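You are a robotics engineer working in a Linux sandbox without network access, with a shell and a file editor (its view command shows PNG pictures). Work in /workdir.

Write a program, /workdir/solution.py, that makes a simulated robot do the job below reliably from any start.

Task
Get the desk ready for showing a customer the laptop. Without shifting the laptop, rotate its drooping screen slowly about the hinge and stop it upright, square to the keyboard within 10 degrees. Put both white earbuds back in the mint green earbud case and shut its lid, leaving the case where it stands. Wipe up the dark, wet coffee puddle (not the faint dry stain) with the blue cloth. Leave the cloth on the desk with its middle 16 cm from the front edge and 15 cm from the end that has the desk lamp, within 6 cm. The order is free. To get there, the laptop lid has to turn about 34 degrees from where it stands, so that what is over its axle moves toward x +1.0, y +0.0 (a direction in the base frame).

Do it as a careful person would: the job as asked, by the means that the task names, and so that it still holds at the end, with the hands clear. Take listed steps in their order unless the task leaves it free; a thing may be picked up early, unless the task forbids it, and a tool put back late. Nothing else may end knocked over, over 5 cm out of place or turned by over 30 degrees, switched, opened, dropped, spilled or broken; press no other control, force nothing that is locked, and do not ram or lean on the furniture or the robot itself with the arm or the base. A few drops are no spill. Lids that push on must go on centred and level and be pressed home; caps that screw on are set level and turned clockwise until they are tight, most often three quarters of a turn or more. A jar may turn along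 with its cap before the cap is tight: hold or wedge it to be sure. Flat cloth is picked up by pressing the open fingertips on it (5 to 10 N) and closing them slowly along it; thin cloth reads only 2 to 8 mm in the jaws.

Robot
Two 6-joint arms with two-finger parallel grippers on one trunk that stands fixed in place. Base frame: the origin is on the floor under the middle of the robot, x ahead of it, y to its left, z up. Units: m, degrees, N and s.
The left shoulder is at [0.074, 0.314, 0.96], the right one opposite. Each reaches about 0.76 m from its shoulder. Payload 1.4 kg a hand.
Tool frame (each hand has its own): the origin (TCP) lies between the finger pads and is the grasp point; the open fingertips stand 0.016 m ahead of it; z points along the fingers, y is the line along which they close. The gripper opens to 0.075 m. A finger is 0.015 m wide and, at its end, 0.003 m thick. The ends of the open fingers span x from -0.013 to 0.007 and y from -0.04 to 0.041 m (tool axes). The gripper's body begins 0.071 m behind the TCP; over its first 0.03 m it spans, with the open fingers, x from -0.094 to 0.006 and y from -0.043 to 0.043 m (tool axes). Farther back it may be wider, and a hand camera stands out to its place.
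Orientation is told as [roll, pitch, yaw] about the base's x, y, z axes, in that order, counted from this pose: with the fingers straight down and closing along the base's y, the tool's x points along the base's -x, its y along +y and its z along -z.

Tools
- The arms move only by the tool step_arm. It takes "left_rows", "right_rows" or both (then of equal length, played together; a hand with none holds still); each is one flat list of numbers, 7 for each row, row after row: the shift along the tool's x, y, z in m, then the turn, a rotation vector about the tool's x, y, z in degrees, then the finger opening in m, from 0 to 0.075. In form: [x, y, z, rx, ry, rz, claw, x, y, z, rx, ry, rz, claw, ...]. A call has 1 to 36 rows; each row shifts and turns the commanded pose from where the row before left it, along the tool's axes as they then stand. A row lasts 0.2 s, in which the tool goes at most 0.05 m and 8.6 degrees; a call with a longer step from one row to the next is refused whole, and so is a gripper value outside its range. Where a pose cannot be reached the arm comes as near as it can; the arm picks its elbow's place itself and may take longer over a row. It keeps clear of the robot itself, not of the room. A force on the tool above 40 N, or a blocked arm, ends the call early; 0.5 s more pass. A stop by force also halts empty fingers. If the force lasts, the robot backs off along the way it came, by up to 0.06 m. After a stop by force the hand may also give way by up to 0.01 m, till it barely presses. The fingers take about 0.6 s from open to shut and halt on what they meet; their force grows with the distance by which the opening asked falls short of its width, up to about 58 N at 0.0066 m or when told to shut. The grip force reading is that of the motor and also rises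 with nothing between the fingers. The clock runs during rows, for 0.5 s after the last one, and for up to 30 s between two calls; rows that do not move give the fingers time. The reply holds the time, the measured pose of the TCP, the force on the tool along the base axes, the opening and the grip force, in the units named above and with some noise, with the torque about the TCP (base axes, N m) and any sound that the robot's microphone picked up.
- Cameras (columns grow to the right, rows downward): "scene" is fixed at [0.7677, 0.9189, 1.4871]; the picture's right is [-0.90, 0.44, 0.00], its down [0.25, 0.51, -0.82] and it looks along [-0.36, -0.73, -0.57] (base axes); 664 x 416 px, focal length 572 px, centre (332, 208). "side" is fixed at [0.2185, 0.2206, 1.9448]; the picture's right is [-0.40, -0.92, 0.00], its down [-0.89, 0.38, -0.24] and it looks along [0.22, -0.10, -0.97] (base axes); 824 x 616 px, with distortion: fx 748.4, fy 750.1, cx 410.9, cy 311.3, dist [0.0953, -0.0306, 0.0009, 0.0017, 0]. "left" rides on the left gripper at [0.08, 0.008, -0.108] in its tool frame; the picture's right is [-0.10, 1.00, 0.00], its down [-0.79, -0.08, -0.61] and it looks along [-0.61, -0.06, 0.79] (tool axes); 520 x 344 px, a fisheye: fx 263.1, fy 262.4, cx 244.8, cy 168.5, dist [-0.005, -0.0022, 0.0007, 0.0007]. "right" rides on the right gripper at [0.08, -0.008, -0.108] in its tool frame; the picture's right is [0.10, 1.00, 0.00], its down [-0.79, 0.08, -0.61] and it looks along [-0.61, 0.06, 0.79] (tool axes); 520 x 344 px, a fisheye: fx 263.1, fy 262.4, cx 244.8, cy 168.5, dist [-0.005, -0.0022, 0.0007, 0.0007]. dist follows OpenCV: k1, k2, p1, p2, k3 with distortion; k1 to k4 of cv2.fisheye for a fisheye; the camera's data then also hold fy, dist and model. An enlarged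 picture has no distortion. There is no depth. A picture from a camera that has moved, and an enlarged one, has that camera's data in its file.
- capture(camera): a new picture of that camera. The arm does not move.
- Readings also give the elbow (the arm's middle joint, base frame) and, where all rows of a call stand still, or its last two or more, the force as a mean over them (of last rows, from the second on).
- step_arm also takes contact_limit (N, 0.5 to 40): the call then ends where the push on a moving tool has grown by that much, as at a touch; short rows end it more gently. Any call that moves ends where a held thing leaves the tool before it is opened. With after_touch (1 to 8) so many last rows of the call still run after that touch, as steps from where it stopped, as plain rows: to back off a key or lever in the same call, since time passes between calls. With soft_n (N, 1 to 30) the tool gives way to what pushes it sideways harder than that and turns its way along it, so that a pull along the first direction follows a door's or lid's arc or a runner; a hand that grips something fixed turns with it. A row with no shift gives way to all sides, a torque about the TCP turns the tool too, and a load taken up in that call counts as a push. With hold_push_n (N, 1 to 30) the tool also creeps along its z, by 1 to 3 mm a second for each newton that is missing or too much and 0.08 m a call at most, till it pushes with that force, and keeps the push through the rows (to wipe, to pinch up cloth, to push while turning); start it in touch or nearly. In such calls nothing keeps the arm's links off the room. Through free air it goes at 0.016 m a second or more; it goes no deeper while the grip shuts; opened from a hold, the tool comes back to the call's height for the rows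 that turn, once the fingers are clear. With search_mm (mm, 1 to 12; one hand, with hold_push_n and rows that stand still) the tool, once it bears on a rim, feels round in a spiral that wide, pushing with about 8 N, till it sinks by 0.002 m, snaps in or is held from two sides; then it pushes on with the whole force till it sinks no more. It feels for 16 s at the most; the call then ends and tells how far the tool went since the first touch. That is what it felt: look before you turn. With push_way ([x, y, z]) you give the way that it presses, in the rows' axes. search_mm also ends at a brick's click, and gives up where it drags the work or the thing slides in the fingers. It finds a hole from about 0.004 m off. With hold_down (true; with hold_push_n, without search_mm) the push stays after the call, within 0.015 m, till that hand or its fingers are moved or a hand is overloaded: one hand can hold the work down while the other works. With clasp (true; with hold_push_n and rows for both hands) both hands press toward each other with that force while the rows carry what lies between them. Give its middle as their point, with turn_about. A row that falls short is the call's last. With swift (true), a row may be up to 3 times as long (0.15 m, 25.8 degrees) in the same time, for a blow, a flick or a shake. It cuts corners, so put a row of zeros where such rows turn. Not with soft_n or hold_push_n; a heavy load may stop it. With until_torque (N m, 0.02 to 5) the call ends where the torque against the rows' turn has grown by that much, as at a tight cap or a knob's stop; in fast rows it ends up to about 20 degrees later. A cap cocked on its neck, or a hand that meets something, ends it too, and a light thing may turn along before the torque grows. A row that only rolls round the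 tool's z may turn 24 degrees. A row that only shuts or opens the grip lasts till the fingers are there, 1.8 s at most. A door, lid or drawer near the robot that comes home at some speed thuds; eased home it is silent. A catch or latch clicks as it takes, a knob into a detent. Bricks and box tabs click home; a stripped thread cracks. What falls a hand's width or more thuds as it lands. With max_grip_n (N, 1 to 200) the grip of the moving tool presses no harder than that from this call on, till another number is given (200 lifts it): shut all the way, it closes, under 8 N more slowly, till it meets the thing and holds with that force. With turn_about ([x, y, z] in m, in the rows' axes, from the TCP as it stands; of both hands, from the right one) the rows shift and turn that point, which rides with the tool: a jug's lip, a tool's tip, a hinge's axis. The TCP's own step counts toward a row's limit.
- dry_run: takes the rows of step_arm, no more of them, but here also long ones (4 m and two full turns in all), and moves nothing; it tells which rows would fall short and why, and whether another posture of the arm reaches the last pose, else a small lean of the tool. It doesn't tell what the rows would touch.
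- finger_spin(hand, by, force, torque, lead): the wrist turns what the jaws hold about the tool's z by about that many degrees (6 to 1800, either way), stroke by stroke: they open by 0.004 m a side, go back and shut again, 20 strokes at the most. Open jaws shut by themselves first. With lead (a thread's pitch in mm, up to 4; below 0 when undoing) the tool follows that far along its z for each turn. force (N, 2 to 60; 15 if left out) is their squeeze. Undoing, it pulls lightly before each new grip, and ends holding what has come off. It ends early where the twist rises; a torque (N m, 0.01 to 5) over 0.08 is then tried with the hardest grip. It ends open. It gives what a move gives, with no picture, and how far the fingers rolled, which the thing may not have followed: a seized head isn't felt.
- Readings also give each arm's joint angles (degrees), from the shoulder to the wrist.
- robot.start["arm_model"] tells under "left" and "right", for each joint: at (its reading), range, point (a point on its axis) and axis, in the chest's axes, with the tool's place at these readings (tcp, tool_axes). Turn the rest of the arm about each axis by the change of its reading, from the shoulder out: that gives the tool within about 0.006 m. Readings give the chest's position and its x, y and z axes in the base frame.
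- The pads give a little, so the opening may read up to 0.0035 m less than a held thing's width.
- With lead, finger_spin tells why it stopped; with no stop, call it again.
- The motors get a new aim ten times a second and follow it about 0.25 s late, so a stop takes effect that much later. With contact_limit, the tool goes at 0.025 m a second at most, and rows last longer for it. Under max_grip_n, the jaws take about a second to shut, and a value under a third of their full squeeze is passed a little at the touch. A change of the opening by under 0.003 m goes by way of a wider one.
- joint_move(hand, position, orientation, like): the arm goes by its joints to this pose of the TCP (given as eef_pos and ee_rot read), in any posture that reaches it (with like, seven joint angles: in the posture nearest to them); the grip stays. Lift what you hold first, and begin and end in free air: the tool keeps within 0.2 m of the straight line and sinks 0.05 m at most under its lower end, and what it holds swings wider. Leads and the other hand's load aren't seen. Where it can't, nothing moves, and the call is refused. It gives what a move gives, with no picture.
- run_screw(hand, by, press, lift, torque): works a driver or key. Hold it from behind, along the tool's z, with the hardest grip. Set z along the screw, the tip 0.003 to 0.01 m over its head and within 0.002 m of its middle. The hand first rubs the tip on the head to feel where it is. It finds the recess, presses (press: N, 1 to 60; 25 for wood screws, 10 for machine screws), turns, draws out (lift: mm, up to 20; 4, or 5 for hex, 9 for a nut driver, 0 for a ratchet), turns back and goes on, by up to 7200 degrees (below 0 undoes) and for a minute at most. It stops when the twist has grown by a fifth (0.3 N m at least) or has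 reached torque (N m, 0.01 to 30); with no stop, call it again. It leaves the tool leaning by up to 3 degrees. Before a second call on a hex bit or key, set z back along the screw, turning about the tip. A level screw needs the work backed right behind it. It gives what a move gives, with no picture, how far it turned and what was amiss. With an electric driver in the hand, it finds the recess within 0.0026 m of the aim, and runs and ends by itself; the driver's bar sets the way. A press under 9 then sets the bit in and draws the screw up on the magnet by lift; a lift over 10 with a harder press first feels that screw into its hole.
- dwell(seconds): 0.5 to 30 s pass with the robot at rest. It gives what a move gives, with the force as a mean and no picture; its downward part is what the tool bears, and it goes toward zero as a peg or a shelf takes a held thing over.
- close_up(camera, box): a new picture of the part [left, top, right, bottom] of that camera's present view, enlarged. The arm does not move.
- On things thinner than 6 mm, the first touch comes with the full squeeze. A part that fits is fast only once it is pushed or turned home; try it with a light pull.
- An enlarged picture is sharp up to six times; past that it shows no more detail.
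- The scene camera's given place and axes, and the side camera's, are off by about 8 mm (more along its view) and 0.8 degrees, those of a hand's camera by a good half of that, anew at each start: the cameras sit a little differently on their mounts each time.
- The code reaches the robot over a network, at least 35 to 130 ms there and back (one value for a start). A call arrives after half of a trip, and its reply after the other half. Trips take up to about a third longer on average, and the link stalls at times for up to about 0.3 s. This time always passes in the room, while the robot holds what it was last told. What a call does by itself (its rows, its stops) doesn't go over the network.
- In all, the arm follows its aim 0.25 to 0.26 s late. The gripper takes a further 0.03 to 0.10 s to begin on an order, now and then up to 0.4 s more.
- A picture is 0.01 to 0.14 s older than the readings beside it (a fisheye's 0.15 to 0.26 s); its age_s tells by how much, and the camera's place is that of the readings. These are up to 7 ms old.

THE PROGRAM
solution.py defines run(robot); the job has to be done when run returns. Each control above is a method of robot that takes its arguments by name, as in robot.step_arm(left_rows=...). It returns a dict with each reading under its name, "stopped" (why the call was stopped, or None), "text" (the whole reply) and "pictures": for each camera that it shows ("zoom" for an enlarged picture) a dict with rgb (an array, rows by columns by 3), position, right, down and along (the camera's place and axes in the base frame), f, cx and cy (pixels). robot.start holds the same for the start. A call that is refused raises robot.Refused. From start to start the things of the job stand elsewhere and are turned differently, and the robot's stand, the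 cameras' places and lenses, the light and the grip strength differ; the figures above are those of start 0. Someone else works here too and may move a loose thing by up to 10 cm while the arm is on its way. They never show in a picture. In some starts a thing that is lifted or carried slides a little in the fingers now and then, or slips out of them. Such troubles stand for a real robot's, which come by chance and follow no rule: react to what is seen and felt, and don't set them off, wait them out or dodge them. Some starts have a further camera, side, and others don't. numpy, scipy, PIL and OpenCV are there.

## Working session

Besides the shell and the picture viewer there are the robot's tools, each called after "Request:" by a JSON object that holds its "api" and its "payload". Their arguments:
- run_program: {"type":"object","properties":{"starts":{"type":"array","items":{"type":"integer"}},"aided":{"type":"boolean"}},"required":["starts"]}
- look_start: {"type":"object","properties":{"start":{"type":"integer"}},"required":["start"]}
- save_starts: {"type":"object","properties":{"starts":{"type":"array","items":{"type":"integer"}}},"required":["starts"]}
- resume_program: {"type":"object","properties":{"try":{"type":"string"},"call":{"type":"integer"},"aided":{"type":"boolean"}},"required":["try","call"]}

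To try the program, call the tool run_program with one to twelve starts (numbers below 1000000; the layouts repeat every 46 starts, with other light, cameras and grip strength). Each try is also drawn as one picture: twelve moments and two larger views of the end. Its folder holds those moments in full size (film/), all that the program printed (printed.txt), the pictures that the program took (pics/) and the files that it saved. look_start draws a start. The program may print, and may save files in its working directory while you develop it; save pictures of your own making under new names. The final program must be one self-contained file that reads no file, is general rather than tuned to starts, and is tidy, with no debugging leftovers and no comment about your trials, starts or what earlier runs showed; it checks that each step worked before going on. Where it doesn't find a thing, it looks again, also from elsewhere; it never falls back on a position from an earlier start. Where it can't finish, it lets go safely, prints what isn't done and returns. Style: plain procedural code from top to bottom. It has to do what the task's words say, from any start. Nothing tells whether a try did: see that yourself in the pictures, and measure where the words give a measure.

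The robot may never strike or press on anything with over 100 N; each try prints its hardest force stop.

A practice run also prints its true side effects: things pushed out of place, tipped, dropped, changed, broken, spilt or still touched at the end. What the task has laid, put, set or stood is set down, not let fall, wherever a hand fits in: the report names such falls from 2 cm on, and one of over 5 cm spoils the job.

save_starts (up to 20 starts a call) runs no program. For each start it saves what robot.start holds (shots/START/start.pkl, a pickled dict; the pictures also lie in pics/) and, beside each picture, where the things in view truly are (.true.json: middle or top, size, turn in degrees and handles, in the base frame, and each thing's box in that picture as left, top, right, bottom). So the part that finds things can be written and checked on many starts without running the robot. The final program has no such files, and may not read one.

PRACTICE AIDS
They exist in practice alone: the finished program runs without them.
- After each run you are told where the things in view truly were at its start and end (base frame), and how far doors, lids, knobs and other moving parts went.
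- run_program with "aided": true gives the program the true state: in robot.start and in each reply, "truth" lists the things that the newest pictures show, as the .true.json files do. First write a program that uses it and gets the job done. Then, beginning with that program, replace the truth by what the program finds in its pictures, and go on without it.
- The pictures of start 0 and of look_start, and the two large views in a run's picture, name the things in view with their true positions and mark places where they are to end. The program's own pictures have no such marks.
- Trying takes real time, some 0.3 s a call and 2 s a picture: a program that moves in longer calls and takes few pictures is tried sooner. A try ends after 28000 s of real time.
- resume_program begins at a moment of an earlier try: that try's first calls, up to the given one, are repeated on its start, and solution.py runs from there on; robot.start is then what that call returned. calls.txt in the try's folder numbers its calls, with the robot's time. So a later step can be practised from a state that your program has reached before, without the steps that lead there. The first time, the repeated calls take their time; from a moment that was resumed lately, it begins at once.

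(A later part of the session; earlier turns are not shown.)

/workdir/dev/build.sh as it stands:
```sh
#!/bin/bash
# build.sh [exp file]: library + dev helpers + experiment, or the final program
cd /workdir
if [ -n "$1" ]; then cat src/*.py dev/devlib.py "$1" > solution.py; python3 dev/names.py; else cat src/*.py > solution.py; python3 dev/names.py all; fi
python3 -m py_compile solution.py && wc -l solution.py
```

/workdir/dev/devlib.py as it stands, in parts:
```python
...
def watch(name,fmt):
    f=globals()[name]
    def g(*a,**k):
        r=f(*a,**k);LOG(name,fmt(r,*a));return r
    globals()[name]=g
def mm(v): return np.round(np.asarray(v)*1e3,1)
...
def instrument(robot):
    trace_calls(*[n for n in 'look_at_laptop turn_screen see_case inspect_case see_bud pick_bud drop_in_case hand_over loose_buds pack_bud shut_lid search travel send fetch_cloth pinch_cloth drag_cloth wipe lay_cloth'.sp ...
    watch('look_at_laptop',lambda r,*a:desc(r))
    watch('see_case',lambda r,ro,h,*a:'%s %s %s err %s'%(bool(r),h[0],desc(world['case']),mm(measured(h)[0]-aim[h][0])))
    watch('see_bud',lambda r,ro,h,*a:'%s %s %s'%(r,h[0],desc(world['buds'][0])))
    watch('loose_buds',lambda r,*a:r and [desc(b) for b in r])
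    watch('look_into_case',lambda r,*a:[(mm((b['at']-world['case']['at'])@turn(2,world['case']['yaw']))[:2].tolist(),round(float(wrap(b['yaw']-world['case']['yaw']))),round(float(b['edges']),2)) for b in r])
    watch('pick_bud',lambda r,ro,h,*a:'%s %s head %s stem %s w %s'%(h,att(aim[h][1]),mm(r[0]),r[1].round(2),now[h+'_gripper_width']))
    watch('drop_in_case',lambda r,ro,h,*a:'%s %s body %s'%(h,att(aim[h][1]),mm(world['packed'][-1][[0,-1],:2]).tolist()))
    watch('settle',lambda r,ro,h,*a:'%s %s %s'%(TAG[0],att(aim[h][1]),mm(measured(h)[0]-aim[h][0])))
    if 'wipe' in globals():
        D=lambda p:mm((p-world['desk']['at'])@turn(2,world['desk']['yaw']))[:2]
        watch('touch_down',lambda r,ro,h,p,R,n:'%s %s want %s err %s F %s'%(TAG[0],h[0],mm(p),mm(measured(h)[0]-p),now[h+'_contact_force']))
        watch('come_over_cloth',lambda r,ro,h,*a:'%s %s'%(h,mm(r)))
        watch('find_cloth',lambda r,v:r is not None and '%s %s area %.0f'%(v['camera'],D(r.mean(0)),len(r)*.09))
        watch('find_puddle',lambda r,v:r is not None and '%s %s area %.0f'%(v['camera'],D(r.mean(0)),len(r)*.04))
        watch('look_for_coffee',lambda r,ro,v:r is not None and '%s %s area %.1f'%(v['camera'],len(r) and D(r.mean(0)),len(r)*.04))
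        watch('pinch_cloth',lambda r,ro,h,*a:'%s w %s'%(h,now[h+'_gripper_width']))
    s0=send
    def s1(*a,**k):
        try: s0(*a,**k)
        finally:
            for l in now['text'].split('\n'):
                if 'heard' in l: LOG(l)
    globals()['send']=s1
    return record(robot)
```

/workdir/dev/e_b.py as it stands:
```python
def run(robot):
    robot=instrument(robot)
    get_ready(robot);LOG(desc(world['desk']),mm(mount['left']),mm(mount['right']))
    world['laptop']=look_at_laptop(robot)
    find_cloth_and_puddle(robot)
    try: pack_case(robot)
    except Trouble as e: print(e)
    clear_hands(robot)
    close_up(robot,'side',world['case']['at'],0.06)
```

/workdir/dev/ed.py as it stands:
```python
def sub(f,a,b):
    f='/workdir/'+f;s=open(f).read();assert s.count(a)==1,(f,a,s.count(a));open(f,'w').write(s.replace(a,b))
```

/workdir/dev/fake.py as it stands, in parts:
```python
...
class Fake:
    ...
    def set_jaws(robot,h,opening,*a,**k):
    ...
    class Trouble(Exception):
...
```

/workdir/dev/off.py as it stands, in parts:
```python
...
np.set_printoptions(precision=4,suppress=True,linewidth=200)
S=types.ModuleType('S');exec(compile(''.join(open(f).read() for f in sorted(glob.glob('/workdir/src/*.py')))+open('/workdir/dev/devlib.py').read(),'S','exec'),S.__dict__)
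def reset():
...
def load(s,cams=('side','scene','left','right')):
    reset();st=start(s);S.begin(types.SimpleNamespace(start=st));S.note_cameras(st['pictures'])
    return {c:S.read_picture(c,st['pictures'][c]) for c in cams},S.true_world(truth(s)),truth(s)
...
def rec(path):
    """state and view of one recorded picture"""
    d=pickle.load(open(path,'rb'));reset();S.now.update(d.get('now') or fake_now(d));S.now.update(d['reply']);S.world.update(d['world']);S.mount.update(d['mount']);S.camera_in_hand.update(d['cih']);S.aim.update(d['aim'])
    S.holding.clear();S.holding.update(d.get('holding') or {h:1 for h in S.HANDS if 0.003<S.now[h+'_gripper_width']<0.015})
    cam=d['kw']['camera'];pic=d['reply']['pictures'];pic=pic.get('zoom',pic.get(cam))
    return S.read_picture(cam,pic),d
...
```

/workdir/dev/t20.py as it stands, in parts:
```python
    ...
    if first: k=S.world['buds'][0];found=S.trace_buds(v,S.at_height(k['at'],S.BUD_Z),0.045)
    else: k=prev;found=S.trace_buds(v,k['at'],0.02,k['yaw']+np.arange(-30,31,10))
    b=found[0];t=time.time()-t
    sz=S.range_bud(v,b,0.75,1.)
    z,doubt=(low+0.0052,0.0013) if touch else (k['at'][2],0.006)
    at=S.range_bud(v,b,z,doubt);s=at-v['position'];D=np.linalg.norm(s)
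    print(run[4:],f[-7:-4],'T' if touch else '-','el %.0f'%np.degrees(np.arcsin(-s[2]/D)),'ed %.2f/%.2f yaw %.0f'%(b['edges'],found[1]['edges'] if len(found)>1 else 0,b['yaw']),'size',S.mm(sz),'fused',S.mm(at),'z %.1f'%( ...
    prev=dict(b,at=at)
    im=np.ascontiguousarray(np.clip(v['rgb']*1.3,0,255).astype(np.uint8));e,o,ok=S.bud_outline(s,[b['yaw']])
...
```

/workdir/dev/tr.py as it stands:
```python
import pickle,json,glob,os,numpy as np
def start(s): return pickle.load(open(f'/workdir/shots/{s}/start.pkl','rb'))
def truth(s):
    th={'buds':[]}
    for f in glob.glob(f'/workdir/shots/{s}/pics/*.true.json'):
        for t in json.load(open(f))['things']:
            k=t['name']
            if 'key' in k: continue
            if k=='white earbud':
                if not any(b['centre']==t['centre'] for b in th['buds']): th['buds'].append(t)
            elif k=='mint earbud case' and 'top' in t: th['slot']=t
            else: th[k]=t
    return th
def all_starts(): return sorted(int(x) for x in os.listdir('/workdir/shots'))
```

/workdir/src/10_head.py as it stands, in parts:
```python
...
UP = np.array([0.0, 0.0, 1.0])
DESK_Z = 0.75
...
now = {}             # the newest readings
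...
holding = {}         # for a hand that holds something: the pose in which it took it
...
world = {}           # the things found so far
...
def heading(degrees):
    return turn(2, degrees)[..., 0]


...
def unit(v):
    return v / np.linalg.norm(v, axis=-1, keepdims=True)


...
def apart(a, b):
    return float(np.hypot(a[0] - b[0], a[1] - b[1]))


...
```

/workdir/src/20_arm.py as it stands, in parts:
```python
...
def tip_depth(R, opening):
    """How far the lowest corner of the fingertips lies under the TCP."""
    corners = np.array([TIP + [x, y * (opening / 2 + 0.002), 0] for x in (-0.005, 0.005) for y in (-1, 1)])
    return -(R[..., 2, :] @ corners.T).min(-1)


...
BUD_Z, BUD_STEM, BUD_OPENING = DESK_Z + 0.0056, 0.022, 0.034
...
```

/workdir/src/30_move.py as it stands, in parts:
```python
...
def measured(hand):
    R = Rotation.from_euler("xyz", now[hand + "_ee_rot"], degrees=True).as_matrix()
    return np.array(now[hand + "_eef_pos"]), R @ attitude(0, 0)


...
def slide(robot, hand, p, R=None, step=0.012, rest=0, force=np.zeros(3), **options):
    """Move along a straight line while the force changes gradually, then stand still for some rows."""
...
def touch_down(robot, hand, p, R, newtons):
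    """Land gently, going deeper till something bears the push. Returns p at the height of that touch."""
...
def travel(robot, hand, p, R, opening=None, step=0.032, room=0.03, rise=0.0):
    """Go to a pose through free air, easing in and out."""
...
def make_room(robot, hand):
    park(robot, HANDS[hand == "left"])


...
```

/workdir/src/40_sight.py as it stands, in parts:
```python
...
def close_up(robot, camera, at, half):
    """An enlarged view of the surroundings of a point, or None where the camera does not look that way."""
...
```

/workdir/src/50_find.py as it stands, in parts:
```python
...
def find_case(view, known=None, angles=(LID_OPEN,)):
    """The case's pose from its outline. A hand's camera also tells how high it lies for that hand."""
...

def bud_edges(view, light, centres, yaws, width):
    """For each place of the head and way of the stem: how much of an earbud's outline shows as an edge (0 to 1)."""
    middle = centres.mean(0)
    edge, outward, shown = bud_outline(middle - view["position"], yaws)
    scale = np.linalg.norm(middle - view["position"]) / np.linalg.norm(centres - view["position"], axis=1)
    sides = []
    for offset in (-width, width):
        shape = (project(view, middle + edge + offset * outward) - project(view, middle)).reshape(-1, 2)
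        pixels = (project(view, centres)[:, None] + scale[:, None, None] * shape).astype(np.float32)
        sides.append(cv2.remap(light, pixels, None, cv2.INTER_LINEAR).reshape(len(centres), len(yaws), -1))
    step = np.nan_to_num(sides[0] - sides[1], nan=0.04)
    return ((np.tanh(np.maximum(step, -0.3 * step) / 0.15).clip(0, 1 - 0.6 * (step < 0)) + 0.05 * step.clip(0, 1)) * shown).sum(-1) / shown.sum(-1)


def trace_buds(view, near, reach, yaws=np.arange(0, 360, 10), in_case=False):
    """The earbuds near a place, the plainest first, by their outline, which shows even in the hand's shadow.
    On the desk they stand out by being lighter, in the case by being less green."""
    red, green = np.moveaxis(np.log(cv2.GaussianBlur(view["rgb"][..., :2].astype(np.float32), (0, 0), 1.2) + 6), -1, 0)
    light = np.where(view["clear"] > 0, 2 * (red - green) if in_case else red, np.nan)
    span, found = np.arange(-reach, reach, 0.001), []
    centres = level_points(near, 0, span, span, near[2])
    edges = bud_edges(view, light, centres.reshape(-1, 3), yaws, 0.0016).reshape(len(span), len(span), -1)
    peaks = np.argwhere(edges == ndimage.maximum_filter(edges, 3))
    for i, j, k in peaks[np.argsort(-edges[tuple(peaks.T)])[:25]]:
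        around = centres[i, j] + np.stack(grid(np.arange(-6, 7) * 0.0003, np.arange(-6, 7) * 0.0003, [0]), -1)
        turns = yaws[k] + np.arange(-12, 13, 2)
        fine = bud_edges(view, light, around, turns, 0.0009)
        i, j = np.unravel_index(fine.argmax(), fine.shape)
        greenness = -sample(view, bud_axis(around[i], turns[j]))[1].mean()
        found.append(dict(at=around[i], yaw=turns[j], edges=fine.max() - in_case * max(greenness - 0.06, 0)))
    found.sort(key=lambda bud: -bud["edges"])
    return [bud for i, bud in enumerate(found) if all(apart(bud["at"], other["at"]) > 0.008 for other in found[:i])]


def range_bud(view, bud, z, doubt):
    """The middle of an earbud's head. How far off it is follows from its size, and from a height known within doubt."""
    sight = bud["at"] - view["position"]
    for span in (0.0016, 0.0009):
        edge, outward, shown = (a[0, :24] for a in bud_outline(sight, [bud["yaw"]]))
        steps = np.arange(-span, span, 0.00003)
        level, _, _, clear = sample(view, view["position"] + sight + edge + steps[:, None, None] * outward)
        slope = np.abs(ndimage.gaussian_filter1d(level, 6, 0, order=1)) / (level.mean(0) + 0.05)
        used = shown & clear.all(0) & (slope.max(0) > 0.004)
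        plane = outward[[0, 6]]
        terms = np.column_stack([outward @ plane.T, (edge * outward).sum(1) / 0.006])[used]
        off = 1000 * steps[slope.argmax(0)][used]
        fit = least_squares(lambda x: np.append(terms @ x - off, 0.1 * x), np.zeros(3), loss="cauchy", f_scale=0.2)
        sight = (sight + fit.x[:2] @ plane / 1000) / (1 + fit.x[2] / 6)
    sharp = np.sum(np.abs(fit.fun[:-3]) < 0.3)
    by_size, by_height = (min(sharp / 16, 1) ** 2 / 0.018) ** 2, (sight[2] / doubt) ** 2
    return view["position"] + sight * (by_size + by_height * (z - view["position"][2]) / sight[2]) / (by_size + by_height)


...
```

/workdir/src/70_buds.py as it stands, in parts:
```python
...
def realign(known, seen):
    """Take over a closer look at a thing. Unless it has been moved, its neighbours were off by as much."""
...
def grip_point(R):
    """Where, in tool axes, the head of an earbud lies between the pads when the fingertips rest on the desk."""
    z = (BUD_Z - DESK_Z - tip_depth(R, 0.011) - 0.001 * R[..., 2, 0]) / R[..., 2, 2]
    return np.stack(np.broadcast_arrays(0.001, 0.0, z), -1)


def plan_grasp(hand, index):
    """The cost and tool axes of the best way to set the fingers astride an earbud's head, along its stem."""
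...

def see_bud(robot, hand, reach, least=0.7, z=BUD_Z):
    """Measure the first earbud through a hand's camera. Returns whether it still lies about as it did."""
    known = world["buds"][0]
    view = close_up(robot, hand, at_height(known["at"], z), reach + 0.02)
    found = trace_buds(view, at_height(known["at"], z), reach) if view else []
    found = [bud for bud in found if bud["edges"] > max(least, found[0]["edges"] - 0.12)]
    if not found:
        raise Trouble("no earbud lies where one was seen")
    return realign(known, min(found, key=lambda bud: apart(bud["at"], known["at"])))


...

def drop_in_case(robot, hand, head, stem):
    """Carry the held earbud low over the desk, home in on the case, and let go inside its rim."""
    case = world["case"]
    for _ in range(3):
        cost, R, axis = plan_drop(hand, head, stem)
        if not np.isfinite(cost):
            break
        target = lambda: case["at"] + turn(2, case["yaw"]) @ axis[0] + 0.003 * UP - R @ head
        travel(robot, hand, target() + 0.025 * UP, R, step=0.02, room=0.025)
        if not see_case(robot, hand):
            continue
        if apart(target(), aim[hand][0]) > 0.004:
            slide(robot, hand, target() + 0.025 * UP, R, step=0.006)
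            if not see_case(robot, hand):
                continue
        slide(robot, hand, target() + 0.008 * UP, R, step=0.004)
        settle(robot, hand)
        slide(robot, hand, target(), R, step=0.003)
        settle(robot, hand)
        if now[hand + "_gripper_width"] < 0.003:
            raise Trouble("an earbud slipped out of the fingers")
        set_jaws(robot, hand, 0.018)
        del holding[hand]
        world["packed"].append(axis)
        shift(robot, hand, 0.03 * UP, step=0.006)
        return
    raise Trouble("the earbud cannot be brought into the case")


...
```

View /workdir/view/a.png

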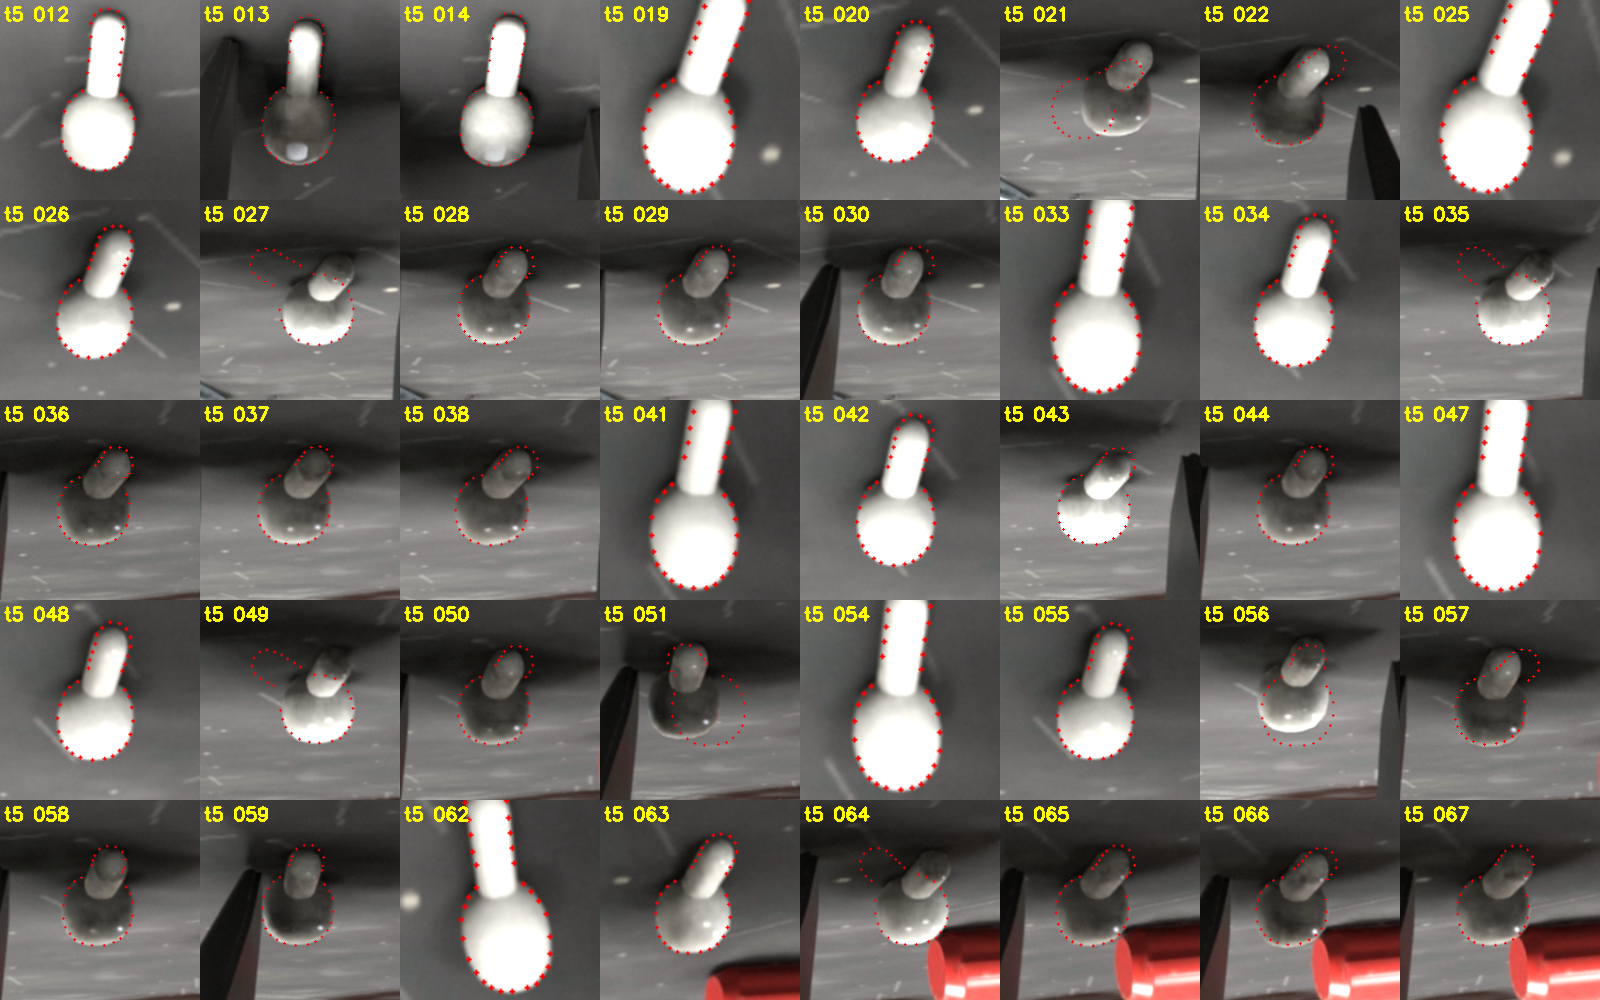

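```bash
cd /workdir && python3 - <<'EOF'
import sys;sys.path.insert(0,'dev')
from ed import sub
f='src/50_find.py'
sub(f,'''def bud_edges(view, light, centres, yaws, width):
    """For each place of the head and way of the stem: how much of an earbud's outline shows as an edge (0 to 1)."""''','''def bud_edges(view, light, centres, yaws, width, dark):
    """For each place of the head and way of the stem: how much of an earbud's outline shows as an edge (0 to 1).
    Where it is darker than its ground, an edge counts for the given share."""''')
sub(f,'''    return ((np.tanh(np.maximum(step, -0.3 * step) / 0.15).clip(0, 1 - 0.6 * (step < 0)) + 0.05 * step.clip(0, 1)) * shown).sum(-1) / shown.sum(-1)
''','''    score = np.tanh(step / 0.15) * np.where(step < 0, -dark, 1) + 0.05 * step.clip(0, 1)
    return (score * shown).sum(-1) / shown.sum(-1)
''')
sub(f,'def trace_buds(view, near, reach, yaws=np.arange(0, 360, 10), in_case=False):','def trace_buds(view, near, reach, yaws=np.arange(0, 360, 10), dark=0.4, in_case=False):')
sub(f,'centres.reshape(-1, 3), yaws, 0.0016)','centres.reshape(-1, 3), yaws, 0.0016, dark)')
sub(f,'''        turns = yaws[k] + np.arange(-12, 13, 2)
        fine = bud_edges(view, light, around, turns, 0.0009)''','''        turns = yaws[k] + np.arange(-6, 7, 2)
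        fine = bud_edges(view, light, around, turns, 0.0008, dark)''')
sub(f,'''def range_bud(view, bud, z, doubt):
    """The middle of an earbud's head. How far off it is follows from its size, and from a height known within doubt."""''','''def range_bud(view, bud, planes):
    """The middle of an earbud's head. How far off it is follows from its size, and from planes in which it should
    lie, each given by a point, a normal and the doubt along it."""''')
sub(f,'''    by_size, by_height = (min(sharp / 16, 1) ** 2 / 0.018) ** 2, (sight[2] / doubt) ** 2
    return view["position"] + sight * (by_size + by_height * (z - view["position"][2]) / sight[2]) / (by_size + by_height)
''','''    planes = planes + [(view["position"] + sight, unit(sight), 0.0028 * max(16 / (sharp + 1), 1) ** 2)]
    rate, way = np.array([(sight @ normal / doubt, (point - view["position"]) @ normal / doubt) for point, normal, doubt in planes]).T
    return view["position"] + sight * (rate @ way) / (rate @ rate)
''')
sub('dev/t20.py','''    else: k=prev;found=S.trace_buds(v,k['at'],0.02,k['yaw']+np.arange(-30,31,10))''','''    elif not touch: k=prev;found=S.trace_buds(v,k['at'],0.02,k['yaw']+np.arange(-30,31,10))
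    else: k=prev;found=S.trace_buds(v,k['at'],0.016,np.array([k['yaw']]),1.0)''')
sub('dev/t20.py','sz=S.range_bud(v,b,0.75,1.)','sz=S.range_bud(v,b,[])')
sub('dev/t20.py',"at=S.range_bud(v,b,z,doubt)","at=S.range_bud(v,b,[(z*S.UP,S.UP,doubt)]+touch*[(k['at'],S.unit(k['at']-v['position']),0.003)])")
sub('dev/t20.py',"prev=dict(b,at=at)","prev=dict(b,at=at,yaw=k['yaw'] if touch else b['yaw'])")
EOF
python3 dev/t20.py 40 021_start8 022_start3 022_start42 022_start7 022_start5 | awk '$3=="T"' | cut -c1-110
```

```text
Traceback (most recent call last):
  File "/workdir/dev/t20.py", line 19, in <module>
    at=S.range_bud(v,b,[(z*S.UP,S.UP,doubt)]+touch*[(k['at'],S.unit(k['at']-v['position']),0.003)]);s=at-v['position'];D=np.linalg.norm(s)
                                             ~~~~~^~~~~~~~~~~~~~~~~~~~~~~~~~~~~~~~~~~~~~~~~~~~~~~~
TypeError: can't multiply sequence by non-int of type 'numpy.bool'
```

View /workdir/view/a.png

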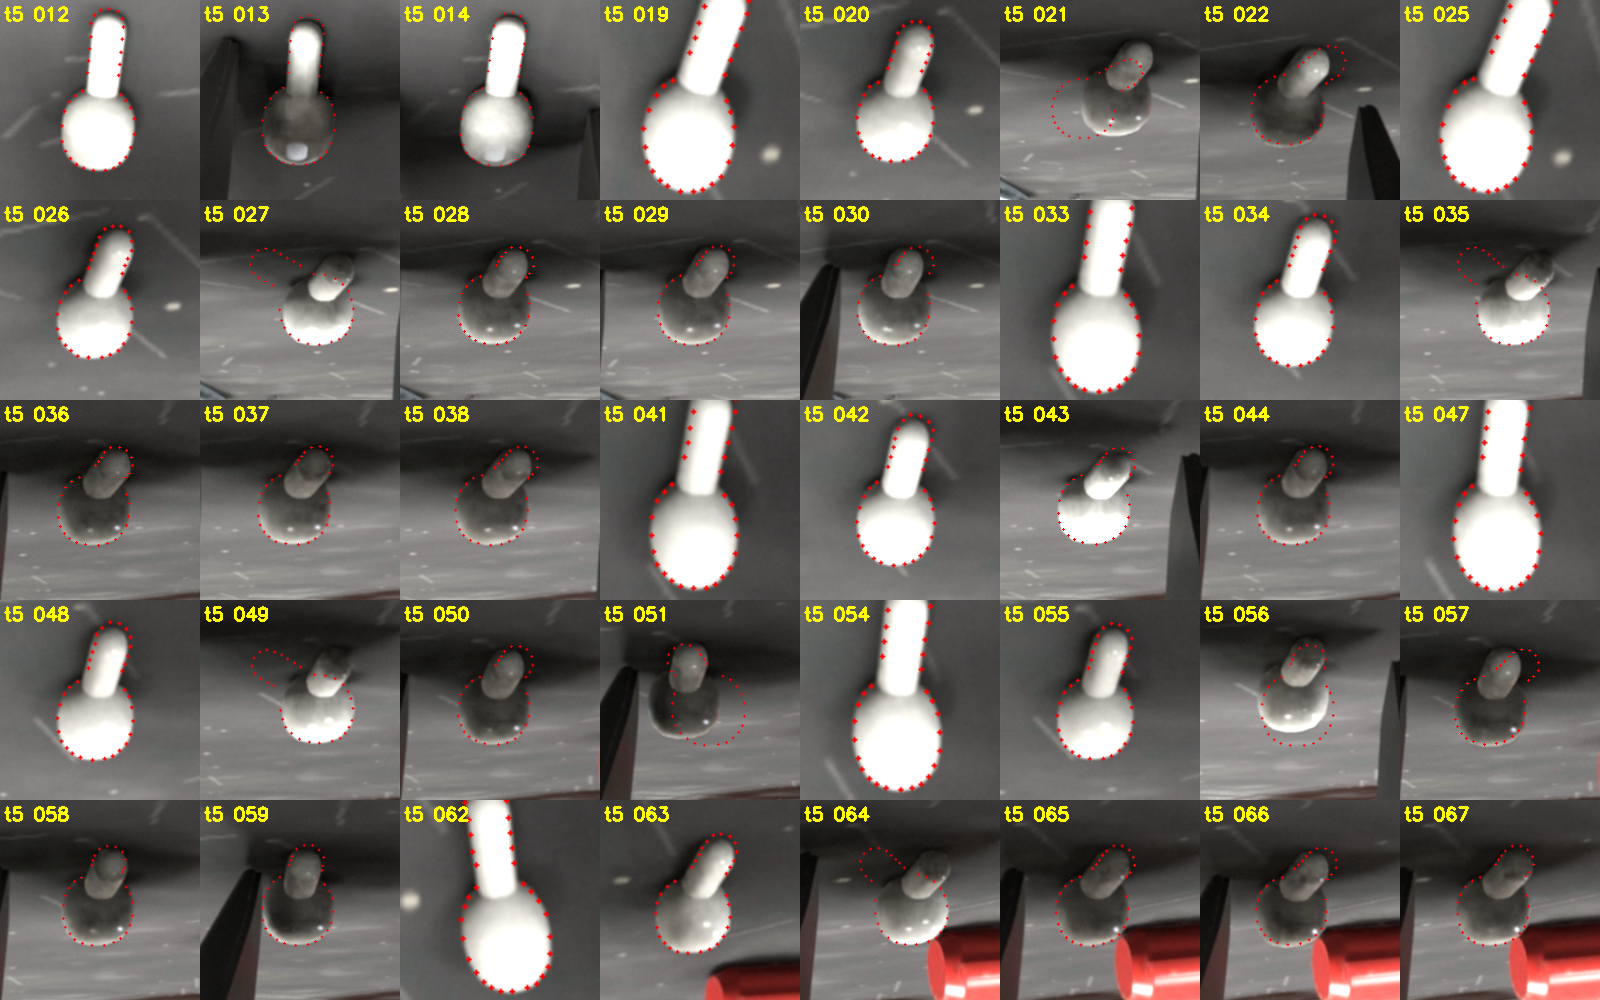

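```bash
cd /workdir && sed -i 's/+touch\*\[/+bool(touch)*[/' dev/t20.py && python3 dev/t20.py 40 021_start8 022_start3 022_start42 022_start7 022_start5 | awk '$3=="T"' | cut -c1-110
```

```text
start8 012 T el 34 ed 1.05/0.00 yaw 212 size [560.2 104.  760. ] fused [561.2 104.5 759.3] z 758.2 0.1s
start8 013 T el 34 ed 1.05/0.75 yaw 210 size [559.7 103.7 760.4] fused [561.3 104.4 759.3] z 758.5 0.1s
start8 020 T el 52 ed 1.05/0.75 yaw 258 size [400.  -81.  762.9] fused [399.6 -82.9 760.4] z 758.4 0.1s
start8 021 T el 52 ed 1.05/0.72 yaw 256 size [401.1 -79.9 763.1] fused [400.6 -82.4 759.8] z 758.6 0.1s
start8 022 T el 51 ed 1.04/0.67 yaw 256 size [401.2 -80.2 763.4] fused [400.6 -82.8 760. ] z 758.8 0.1s
start3 013 T el 39 ed 1.05/0.68 yaw 140 size [571.9  90.2 753.1] fused [571.8  90.2 753.2] z 752.5 0.1s
start3 014 T el 41 ed 1.05/0.66 yaw 140 size [573.3  89.1 754.1] fused [573.9  88.6 753.4] z 752.6 0.1s
start3 021 T el 32 ed 1.01/0.57 yaw 78 size [518.5  33.2 756.7] fused [518.7  34.  756.2] z 755.8 0.2s
start3 022 T el 33 ed 1.02/0.67 yaw 78 size [518.   35.  756.8] fused [518.1  35.5 756.4] z 755.9 0.2s
start42 013 T el 66 ed 0.97/0.62 yaw 122 size [ 201.8 -256.9  750.5] fused [ 202.8 -258.1  754.1] z 754.6 0.1s
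start42 014 T el 67 ed 1.05/0.69 yaw 124 size [ 202.  -257.2  751.8] fused [ 202.6 -258.   754.2] z 754.8 0.1s
start42 021 T el 44 ed 1.05/0.57 yaw 210 size [ 369.4 -249.2  756. ] fused [ 370.2 -248.7  755. ] z 754.1 0.1s
start42 022 T el 46 ed 1.05/0.56 yaw 210 size [ 369.2 -247.2  755.9] fused [ 370.1 -246.5  754.8] z 754.1 0.1s
start42 023 T el 46 ed 1.05/0.56 yaw 210 size [ 368.7 -249.4  756.9] fused [ 370.3 -248.4  754.9] z 754.3 0.1s
start42 024 T el 44 ed 1.05/0.59 yaw 210 size [ 371.2 -245.8  753.8] fused [ 370.8 -246.1  754.3] z 754.1 0.1s
start7 013 T el 47 ed 1.05/0.59 yaw 262 size [ 439.4 -259.9  758.8] fused [ 439.4 -259.4  758.2] z 757.4 0.1s
start7 014 T el 46 ed 1.05/0.60 yaw 262 size [ 439.2 -259.6  758.8] fused [ 439.2 -258.8  758. ] z 757.6 0.1s
start7 021 T el 46 ed 1.03/0.61 yaw 112 size [ 350.1 -247.1  758.7] fused [ 349.9 -246.7  758.2] z 757.4 0.1s
start7 022 T el 45 ed 1.02/0.00 yaw 114 size [ 350.  -247.3  758.5] fused [ 349.7 -246.7  757.8] z 757.5 0.1s
start5 013 T el 42 ed 1.02/0.00 yaw 240 size [ 455.1 -135.5  753.7] fused [ 455.6 -134.6  752.7] z 751.5 0.1s
start5 014 T el 45 ed 1.05/0.53 yaw 240 size [ 456.2 -134.9  754.1] fused [ 456.8 -133.5  752.6] z 751.6 0.1s
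start5 021 T el 15 ed 0.68/0.51 yaw 168 size [614.2  12.2 749.9] fused [624.5  12.6 747.2] z 747.1 0.1s
start5 022 T el 16 ed 0.89/0.60 yaw 174 size [631.1  15.9 743.6] fused [626.5  15.6 744.9] z 746.8 0.1s
start5 027 T el 14 ed 0.89/0.53 yaw 168 size [626.   14.7 743. ] fused [622.2  14.4 744. ] z 746.8 0.2s
start5 028 T el 14 ed 0.94/0.61 yaw 172 size [626.4  16.5 745. ] fused [623.9  16.4 745.6] z 747.0 0.2s
start5 029 T el 14 ed 0.96/0.00 yaw 172 size [628.1  15.3 744.3] fused [625.2  15.2 745.1] z 746.6 0.2s
start5 030 T el 14 ed 0.95/0.73 yaw 172 size [626.5  16.4 745.7] fused [625.3  16.4 746. ] z 747.1 0.2s
start5 035 T el 15 ed 0.88/0.72 yaw 182 size [623.4  24.4 743.3] fused [621.7  24.1 743.8] z 746.0 0.1s
start5 036 T el 15 ed 0.91/0.68 yaw 180 size [629.6  25.5 743.8] fused [624.7  24.7 745.1] z 745.7 0.1s
start5 037 T el 14 ed 0.94/0.00 yaw 178 size [629.6  26.4 743.7] fused [626.3  25.9 744.5] z 746.1 0.1s
start5 038 T el 15 ed 0.92/0.00 yaw 178 size [631.   25.8 743.2] fused [627.9  25.3 744.1] z 745.7 0.1s
start5 043 T el 14 ed 0.92/0.77 yaw 178 size [626.4  26.  742.6] fused [622.5  25.4 743.6] z 746.5 0.2s
start5 044 T el 14 ed 0.91/0.71 yaw 180 size [630.1  25.4 743.9] fused [626.3  24.9 744.9] z 746.0 0.1s
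start5 049 T el 15 ed 0.86/0.78 yaw 184 size [627.   28.7 743. ] fused [624.3  28.1 743.7] z 746.0 0.2s
start5 050 T el 15 ed 0.92/0.66 yaw 184 size [637.7  30.8 741.3] fused [629.4  29.1 743.6] z 745.6 0.2s
start5 051 T el 15 ed 0.99/0.70 yaw 186 size [635.3  33.6 743. ] fused [631.3  33.  744. ] z 745.9 0.2s
start5 056 T el 15 ed 0.70/0.55 yaw 186 size [627.8  28.8 743.3] fused [625.9  28.4 743.8] z 745.9 0.1s
start5 057 T el 15 ed 0.95/0.67 yaw 184 size [637.8  31.5 741.6] fused [631.   30.1 743.5] z 745.8 0.1s
start5 058 T el 15 ed 0.92/0.66 yaw 186 size [632.9  31.3 743. ] fused [630.1  30.8 743.7] z 745.8 0.1s
start5 059 T el 14 ed 0.85/0.00 yaw 188 size [627.4  31.7 745. ] fused [628.2  31.8 744.8] z 745.9 0.1s
start5 064 T el 13 ed 0.79/0.75 yaw 186 size [643.5  61.2 743.6] fused [636.4  57.8 745.5] z 744.7 0.1s
start5 065 T el 15 ed 0.88/0.87 yaw 196 size [635.4  47.5 742.6] fused [636.4  47.9 742.3] z 744.5 0.1s
start5 066 T el 14 ed 0.94/0.87 yaw 190 size [645.6  46.6 740.2] fused [639.   44.1 742.1] z 744.1 0.1s
start5 067 T el 14 ed 0.93/0.83 yaw 190 size [640.   44.2 741.9] fused [638.3  43.5 742.4] z 744.3 0.1s
```

```bash
cd /workdir && python3 - <<'EOF'
import sys;sys.path.insert(0,'dev')
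from ed import sub
f='src/70_buds.py'
s=open(f).read()
a=s.index('def see_bud(');b=s.index('def drop_in_case(')
new='''def see_bud(robot, hand, reach):
    """Measure the first earbud from above through a hand's camera. Returns whether it still lies about as it did."""
    known = world["buds"][0]
    view = close_up(robot, hand, known["at"], reach + 0.02)
    found = trace_buds(view, known["at"], reach) if view else []
    found = [bud for bud in found if bud["edges"] > max(0.83, found[0]["edges"] - 0.12)]
    if not found:
        raise Trouble("no earbud lies where one was seen")
    bud = min(found, key=lambda bud: apart(bud["at"], known["at"]))
    return realign(known, dict(bud, at=range_bud(view, bud, [(known["at"], UP, 0.008)])))


def see_bud_between_fingers(robot, hand):
    """Measure the first earbud once more, while the fingertips rest on the desk beside it."""
    known, (p, R) = world["buds"][0], measured(hand)
    view = close_up(robot, hand, known["at"], 0.035)
    head_level = p + (BUD_Z - DESK_Z - tip_depth(R, now[hand + "_gripper_width"])) * UP
    for bud in trace_buds(view, known["at"], 0.016, np.array([known["yaw"]]), dark=1.0)[:1] if view else []:
        if bud["edges"] > 0.82:
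            known["at"] = range_bud(view, bud, [(head_level, UP, 0.0013), (known["at"], unit(known["at"] - view["position"]), 0.003)])


def pick_bud(robot, hand):
    """Home in on the first earbud, feel the desk beside it, and take it by its head.
    Returns its head and the way of its stem in tool axes."""
    bud = world["buds"][0]
    make_room(robot, hand)
    world["doubtful"].append(bud["at"])
    for _ in range(3):
        cost, R = plan_grasp(hand, 0)
        if not np.isfinite(cost):
            raise Trouble("the %s hand cannot get at an earbud" % hand)
        travel(robot, hand, bud["at"] + 0.07 * UP - R @ grip_point(R), R, BUD_OPENING, room=0.04)
        if see_bud(robot, hand, 0.045):
            break
    world["doubtful"].pop()
    cost, better = plan_grasp(hand, 0)
    R = better if np.isfinite(cost) else R
    travel(robot, hand, bud["at"] + 0.028 * UP - R @ grip_point(R), R, step=0.02, room=0.015)
    if not see_bud(robot, hand, 0.025):
        raise Trouble("an earbud was moved")
    p = bud["at"] - R @ grip_point(R)
    slide(robot, hand, p + 0.016 * UP, R, step=0.006)
    for attempt in range(4):
        p = touch_down(robot, hand, p, R, 4)
        see_bud_between_fingers(robot, hand)
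        at, axes = measured(hand)
        miss = (bud["at"] - at - axes @ grip_point(axes)) * [1, 1, 0]
        across = miss @ axes[:, 1]
        if attempt == 3 or (abs(across) < 0.005 and np.linalg.norm(miss - across * axes[:, 1]) < 0.002):
            break
        slide(robot, hand, p + 0.008 * UP, R, step=0.006)
        p = p + miss * (1 if attempt == 0 else 0.7)
        slide(robot, hand, p + 0.008 * UP, R, step=0.004)
    width = set_jaws(robot, hand, 0.0, rows=6, max_grip_n=14)
    del world["buds"][0]
    holding[hand] = (p, R)
    slide(robot, hand, p + 0.026 * UP, R, step=0.006)
    if not 0.007 < min(width, now[hand + "_gripper_width"]) < 0.0145:
        raise Trouble("an earbud was not caught by its head")
    return axes.T @ (bud["at"] - at) * [1, 0, 1], unit(axes.T @ heading(bud["yaw"]) * [1, 0.3, 1])


'''
open(f,'w').write(s[:a]+new+s[b:])
sub('dev/devlib.py',"    watch('loose_buds',","    watch('see_bud_between_fingers',lambda r,ro,h,*a:'%s miss %s'%(mm(world['buds'][0]['at']),mm((world['buds'][0]['at']-measured(h)[0])@measured(h)[1]-grip_point(measured(h)[1]))))\n    watch('loose_buds',")
sub('dev/devlib.py',"inspect_case see_bud pick_bud","inspect_case see_bud see_bud_between_fingers pick_bud")
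EOF
cat dev/fake.py; cat > dev/t21.py <<'EOF'
from off import *
# in-case tracing on recorded inspect pictures
for f in sorted(sum([glob.glob(f'/workdir/runs/{r}*/rec*.pkl') for r in sys.argv[1:]],[])):
    d=pickle.load(open(f,'rb'))
    if d['tag']!='see_case' or d.get('holding') : continue
    v,d=rec(f)
    if S.now[v['camera']+'_gripper_width']<0.07: continue
    c=S.find_case(v,S.world['case'],(0,110))
    if not c or c['angle']<50: continue
    r=S.trace_buds(v,c['at']-0.0055*S.UP,0.019,in_case=True)
    print(f[14:],len(d['world']['packed']),[round(float(b['edges']),2) for b in r[:3]])
EOF
python3 dev/t21.py 021 022
```

```text
# kinematic stand-in: exact motion, vision replaced by truth. usage: fake.py [-v] layouts...
from off import *
import copy,time
class Fake:
    class Refused(Exception): pass
    def __init__(s,n):
        s.n=n;s.start=start(n);s.th=truth(n);s.W=S.true_world(s.th);s.t=0;s.pose={};s.w={h:0.075 for h in S.HANDS};s.held={};s.worst=(1,'');s.slack=(99,'');s.ev=[]
        D=s.W['desk'];s.desk=lambda x,y,z=0:D['at']+S.turn(2,D['yaw'])@[x,y,z]
        g=np.arange(-0.075,0.075,0.003);s.cloth=S.level_points(s.desk(.38,.335),D['yaw']+10,g,g,0.758).reshape(-1,3)
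        P=S.level_points(s.desk(.105,.53),D['yaw'],np.arange(-.05,.05,.002),np.arange(-.05,.05,.002)).reshape(-1,3)
        s.puddle=P[np.linalg.norm(P-P.mean(0),axis=1)<0.045];s.wet=2
    def step_arm(s,left_rows=None,right_rows=None,**k):
        h='left' if left_rows else 'right';rows=np.array(left_rows or right_rows).reshape(-1,7);p,R=s.pose[h];P=[];Rs=[]
        assert len(rows)<=36
        for r in rows:
            assert np.linalg.norm(r[:3])<=0.05 and np.linalg.norm(r[3:6])<=8.6 and 0<=r[6]<=0.075,r
            p=p+R@r[:3];R=R@S.Rotation.from_rotvec(r[3:6],degrees=True).as_matrix();P.append(p);Rs.append(R)
        s.pose[h]=(p,R);s.t+=0.2*len(rows)+0.6;s.w[h]=max(rows[-1,6],s.held.get(h,0))
        out=dict(t=s.t,stopped=None,text='');pa,Ra=S.aim[h]
        out[h+'_eef_pos']=pa;out[h+'_ee_rot']=S.Rotation.from_matrix(Ra@S.attitude(0,0)).as_euler('xyz',degrees=True);out[h+'_gripper_width']=s.w[h]
        return out
def run(n,verbose):
    reset();S.holding.clear();S.pressing.clear();F=Fake(n);W=F.W
    S.begin(F);S.note_cameras(F.start['pictures'])
    for h in S.HANDS: F.pose[h]=S.measured(h)
    orig=dict(S.__dict__)
    def ev(*a): F.ev.append(' '.join(str(x) for x in a))
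    def follow(robot,hand,points,axes,force=np.zeros(3),**k):
        P,R=np.array(points),np.array(axes);sl=S.solve_joints(hand,P,R)[1].min();tag=sys._getframe(1).f_code.co_name
        f=sys._getframe(1)
        while f.f_code.co_name in('slide','shift','travel','touch_down','g'): f=f.f_back
        tag+='/'+f.f_code.co_name
        if sl<F.slack[0]: F.slack=(sl,tag)
        saved=dict(S.world);S.world.update({k:W[k] for k in('laptop','case','buds')})
        touch={'turn_screen':('screen',),'pick_bud':('desk',0,1),'drop_in_case':('tub',),'shut_lid':('tub','lid')}.get(f.f_code.co_name,('desk',)) if not tag.startswith('travel') else ()
        g=S.clearance(hand,P,R,F.w[hand],touch,S.other_arm(hand)).min()
        S.world.clear();S.world.update(saved)
        if g<F.worst[0]: F.worst=(g,tag)
        orig['follow'](robot,hand,points,axes,force,**k)
    S.follow=follow
    S.settle=lambda *a,**k:None
    S.capture=lambda r,c:dict(camera=c);S.close_up=lambda r,c,*a:dict(camera=c)
    S.read_picture=lambda c,p:dict(camera=c);S.find_mount=lambda *a:np.zeros(3);S.find_desk=lambda v:copy.deepcopy(W['desk'])
    S.find_laptop=lambda v:copy.deepcopy(W['laptop'])
    def turn_screen(r,a,b):
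        S.world['laptop']=W['laptop'];orig['turn_screen'](r,a,b)
    S.turn_screen=turn_screen
    S.find_case=lambda *a,**k:copy.deepcopy(W['case']);S.find_mint=lambda *a:None
    S.find_buds=lambda v:[dict(b,likeness=.9,contrast=.7) for b in copy.deepcopy(W['buds'])]
    F.inside=[]
    S.trace_buds=lambda v,near,reach,ic=False:copy.deepcopy(F.inside) if ic else [dict(b,edges=1) for b in copy.deepcopy(W['buds']) if S.apart(b['at'],near)<reach] or [dict(at=near,yaw=0,edges=0)]
    S.find_puddle=lambda v:F.puddle;S.find_cloth=lambda v:F.cloth.copy();S.find_cloth_shift=lambda *a:np.zeros(3)
    S.find_wet=lambda v:F.puddle if F.wet>0 else F.puddle[:0]
    def set_jaws(robot,h,opening,*a,**k):
        p,R=S.aim[h];who=sys._getframe(1).f_code.co_name
        if opening==0 and who=='pick_bud':
            i=int(np.argmin([S.apart(b['at'],p) for b in W['buds']]));b=W['buds'].pop(i);F.held[h]=0.011;F.bud=(R.T@(b['at']-p),R.T@S.heading(b['yaw']));ev('pick',h[0],S.att(R))
        elif opening==0 and who=='pinch_cloth':
            F.held[h]=0.006;ev('pinch',h[0],S.att(R),'off %.0f'%(1e3*S.apart(p+R@S.TIP,F.cloth.mean(0))))
        elif opening>0.012 and h in F.held:
            if F.held.pop(h)==0.011:
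                if who!='drop_in_case': W['buds'].append(dict(at=S.at_height(p+R@F.bud[0],S.BUD_Z),yaw=S.bearing(R@F.bud[1])));ev('RELAY',h[0])
                else: F.inside.append(dict(at=p+R@F.bud[0],yaw=S.bearing(R@F.bud[1]),edges=1));ev('drop',h[0],'swing %.0f'%S.wrap(S.bearing(-R[:,0])-W['case']['yaw']),S.att(R))
            else:
                F.cloth=F.cloth+(p+R@S.TIP+0.015*S.heading(S.bearing(-R[:,0]))-F.cloth.mean(0))*[1,1,0];ev('lay',h[0],S.att(R),'off %.0f'%(1e3*S.apart(F.cloth.mean(0),F.desk(.16,.15))))
        return orig['set_jaws'](robot,h,opening,*a,**k)
    S.set_jaws=set_jaws
    def shut_lid(r):
        orig['shut_lid'](r);h=min(S.HANDS,key=lambda h:S.apart(S.aim[h][0],W['case']['at']));W['case']['angle']=0;ev('lid',h[0],S.att(S.aim[h][1]))
    S.shut_lid=shut_lid
    def wipe(r,h,wet):
        orig['wipe'](r,h,wet);F.wet-=1
        if F.wet==0: ev('wipe',h[0],S.att(S.aim[h][1]),'cost %.1f'%S.plan_wipe(h,wet)[0])
    S.wipe=wipe
    def drag(r,h):
        c,p,R,st=S.plan_drag(h,S.world['cloth']);orig['drag_cloth'](r,h);ev('DRAG',h[0],S.att(R),'off %.0f len %.0f cost %.1f'%(1e3*S.apart(p+R@S.TIP,F.cloth.mean(0)),1e3*np.linalg.norm(st),c));F.cloth=F.cloth+st
    S.drag_cloth=drag
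    class Trouble(Exception):
        def __init__(s,m): super().__init__(m);f=sys._getframe(1);ev('TROUBLE',m,[g.f_code.co_name for g in(f,f.f_back,f.f_back.f_back)])
    S.Trouble=Trouble
    t=time.time();S.run(F);S.__dict__.update(orig)
    flags=[e for e in F.ev if e.split()[0].isupper()]
    print(n,'t %.0f cpu %.0f gap %.0f %s slack %.1f %s'%(F.t,time.time()-t,F.worst[0]*1e3,F.worst[1],*F.slack),*(['\n   '+e for e in F.ev] if verbose else sorted(set(flags))),flush=True)
if __name__=='__main__':
    a=sys.argv[1:];v='-v' in a
    for n in [int(x) for x in a if x!='-v'] or range(46): run(n,v)
021_start3/rec033.pkl 1 [0.99, 0.64, 0.59]
021_start8/rec016.pkl 1 [1.0, 0.7, 0.61]
021_start8/rec025.pkl 2 [1.01, 0.92, 0.76]
022_start3/rec009.pkl 0 [0.2, 0.18, 0.1]
022_start3/rec017.pkl 1 [1.02, 0.5]
022_start3/rec025.pkl 2 [1.03, 1.02, 0.51]
022_start42/rec009.pkl 0 [0.32, 0.28, 0.22]
022_start42/rec017.pkl 1 [1.02, 0.53, 0.53]
022_start42/rec027.pkl 2 [1.02, 1.02, 0.51]
022_start5/rec009.pkl 0 [0.59, 0.32, 0.17]
022_start5/rec017.pkl 1 [1.02, 0.65, 0.53]
022_start5/rec023.pkl 1 [1.02, 0.62, 0.52]
022_start5/rec031.pkl 1 [1.02, 0.65, 0.53]
022_start5/rec039.pkl 1 [1.02, 0.59, 0.59]
022_start5/rec045.pkl 1 [1.02, 0.64, 0.54]
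022_start5/rec052.pkl 1 [1.02, 0.66, 0.52]
022_start5/rec060.pkl 1 [1.02, 0.66, 0.54]
022_start5/rec068.pkl 1 [1.02, 0.61, 0.51]
022_start7/rec009.pkl 0 [0.35, 0.15, 0.12]
022_start7/rec017.pkl 1 [1.02, 0.54, 0.5]
022_start7/rec025.pkl 2 [1.02, 1.01, 0.52]
```

```bash
cd /workdir && sed -i "s/S.trace_buds=lambda v,near,reach,ic=False:copy.deepcopy(F.inside) if ic else/S.range_bud=lambda v,b,pl:b['at'];S.see_bud_between_fingers=lambda *a:None\n    S.trace_buds=lambda v,near,reach,in_case=False:copy.deepcopy(F.inside) if in_case else/" dev/fake.py && python3 dev/fake.py 5 12 && dev/build.sh dev/e_b.py
```

```text
5 t 275 cpu 10 gap 12 slide/drop_in_case slack -1.0 travel/overlook DRAG r az -73 tilt -0 lean 40 off 30 len 60 cost 2.4
12 t 277 cpu 12 gap 12 slide/drop_in_case slack -0.9 travel/overlook DRAG r az -67 tilt -0 lean 35 off 25 len 40 cost 1.2
undefined: []
1772 solution.py
```

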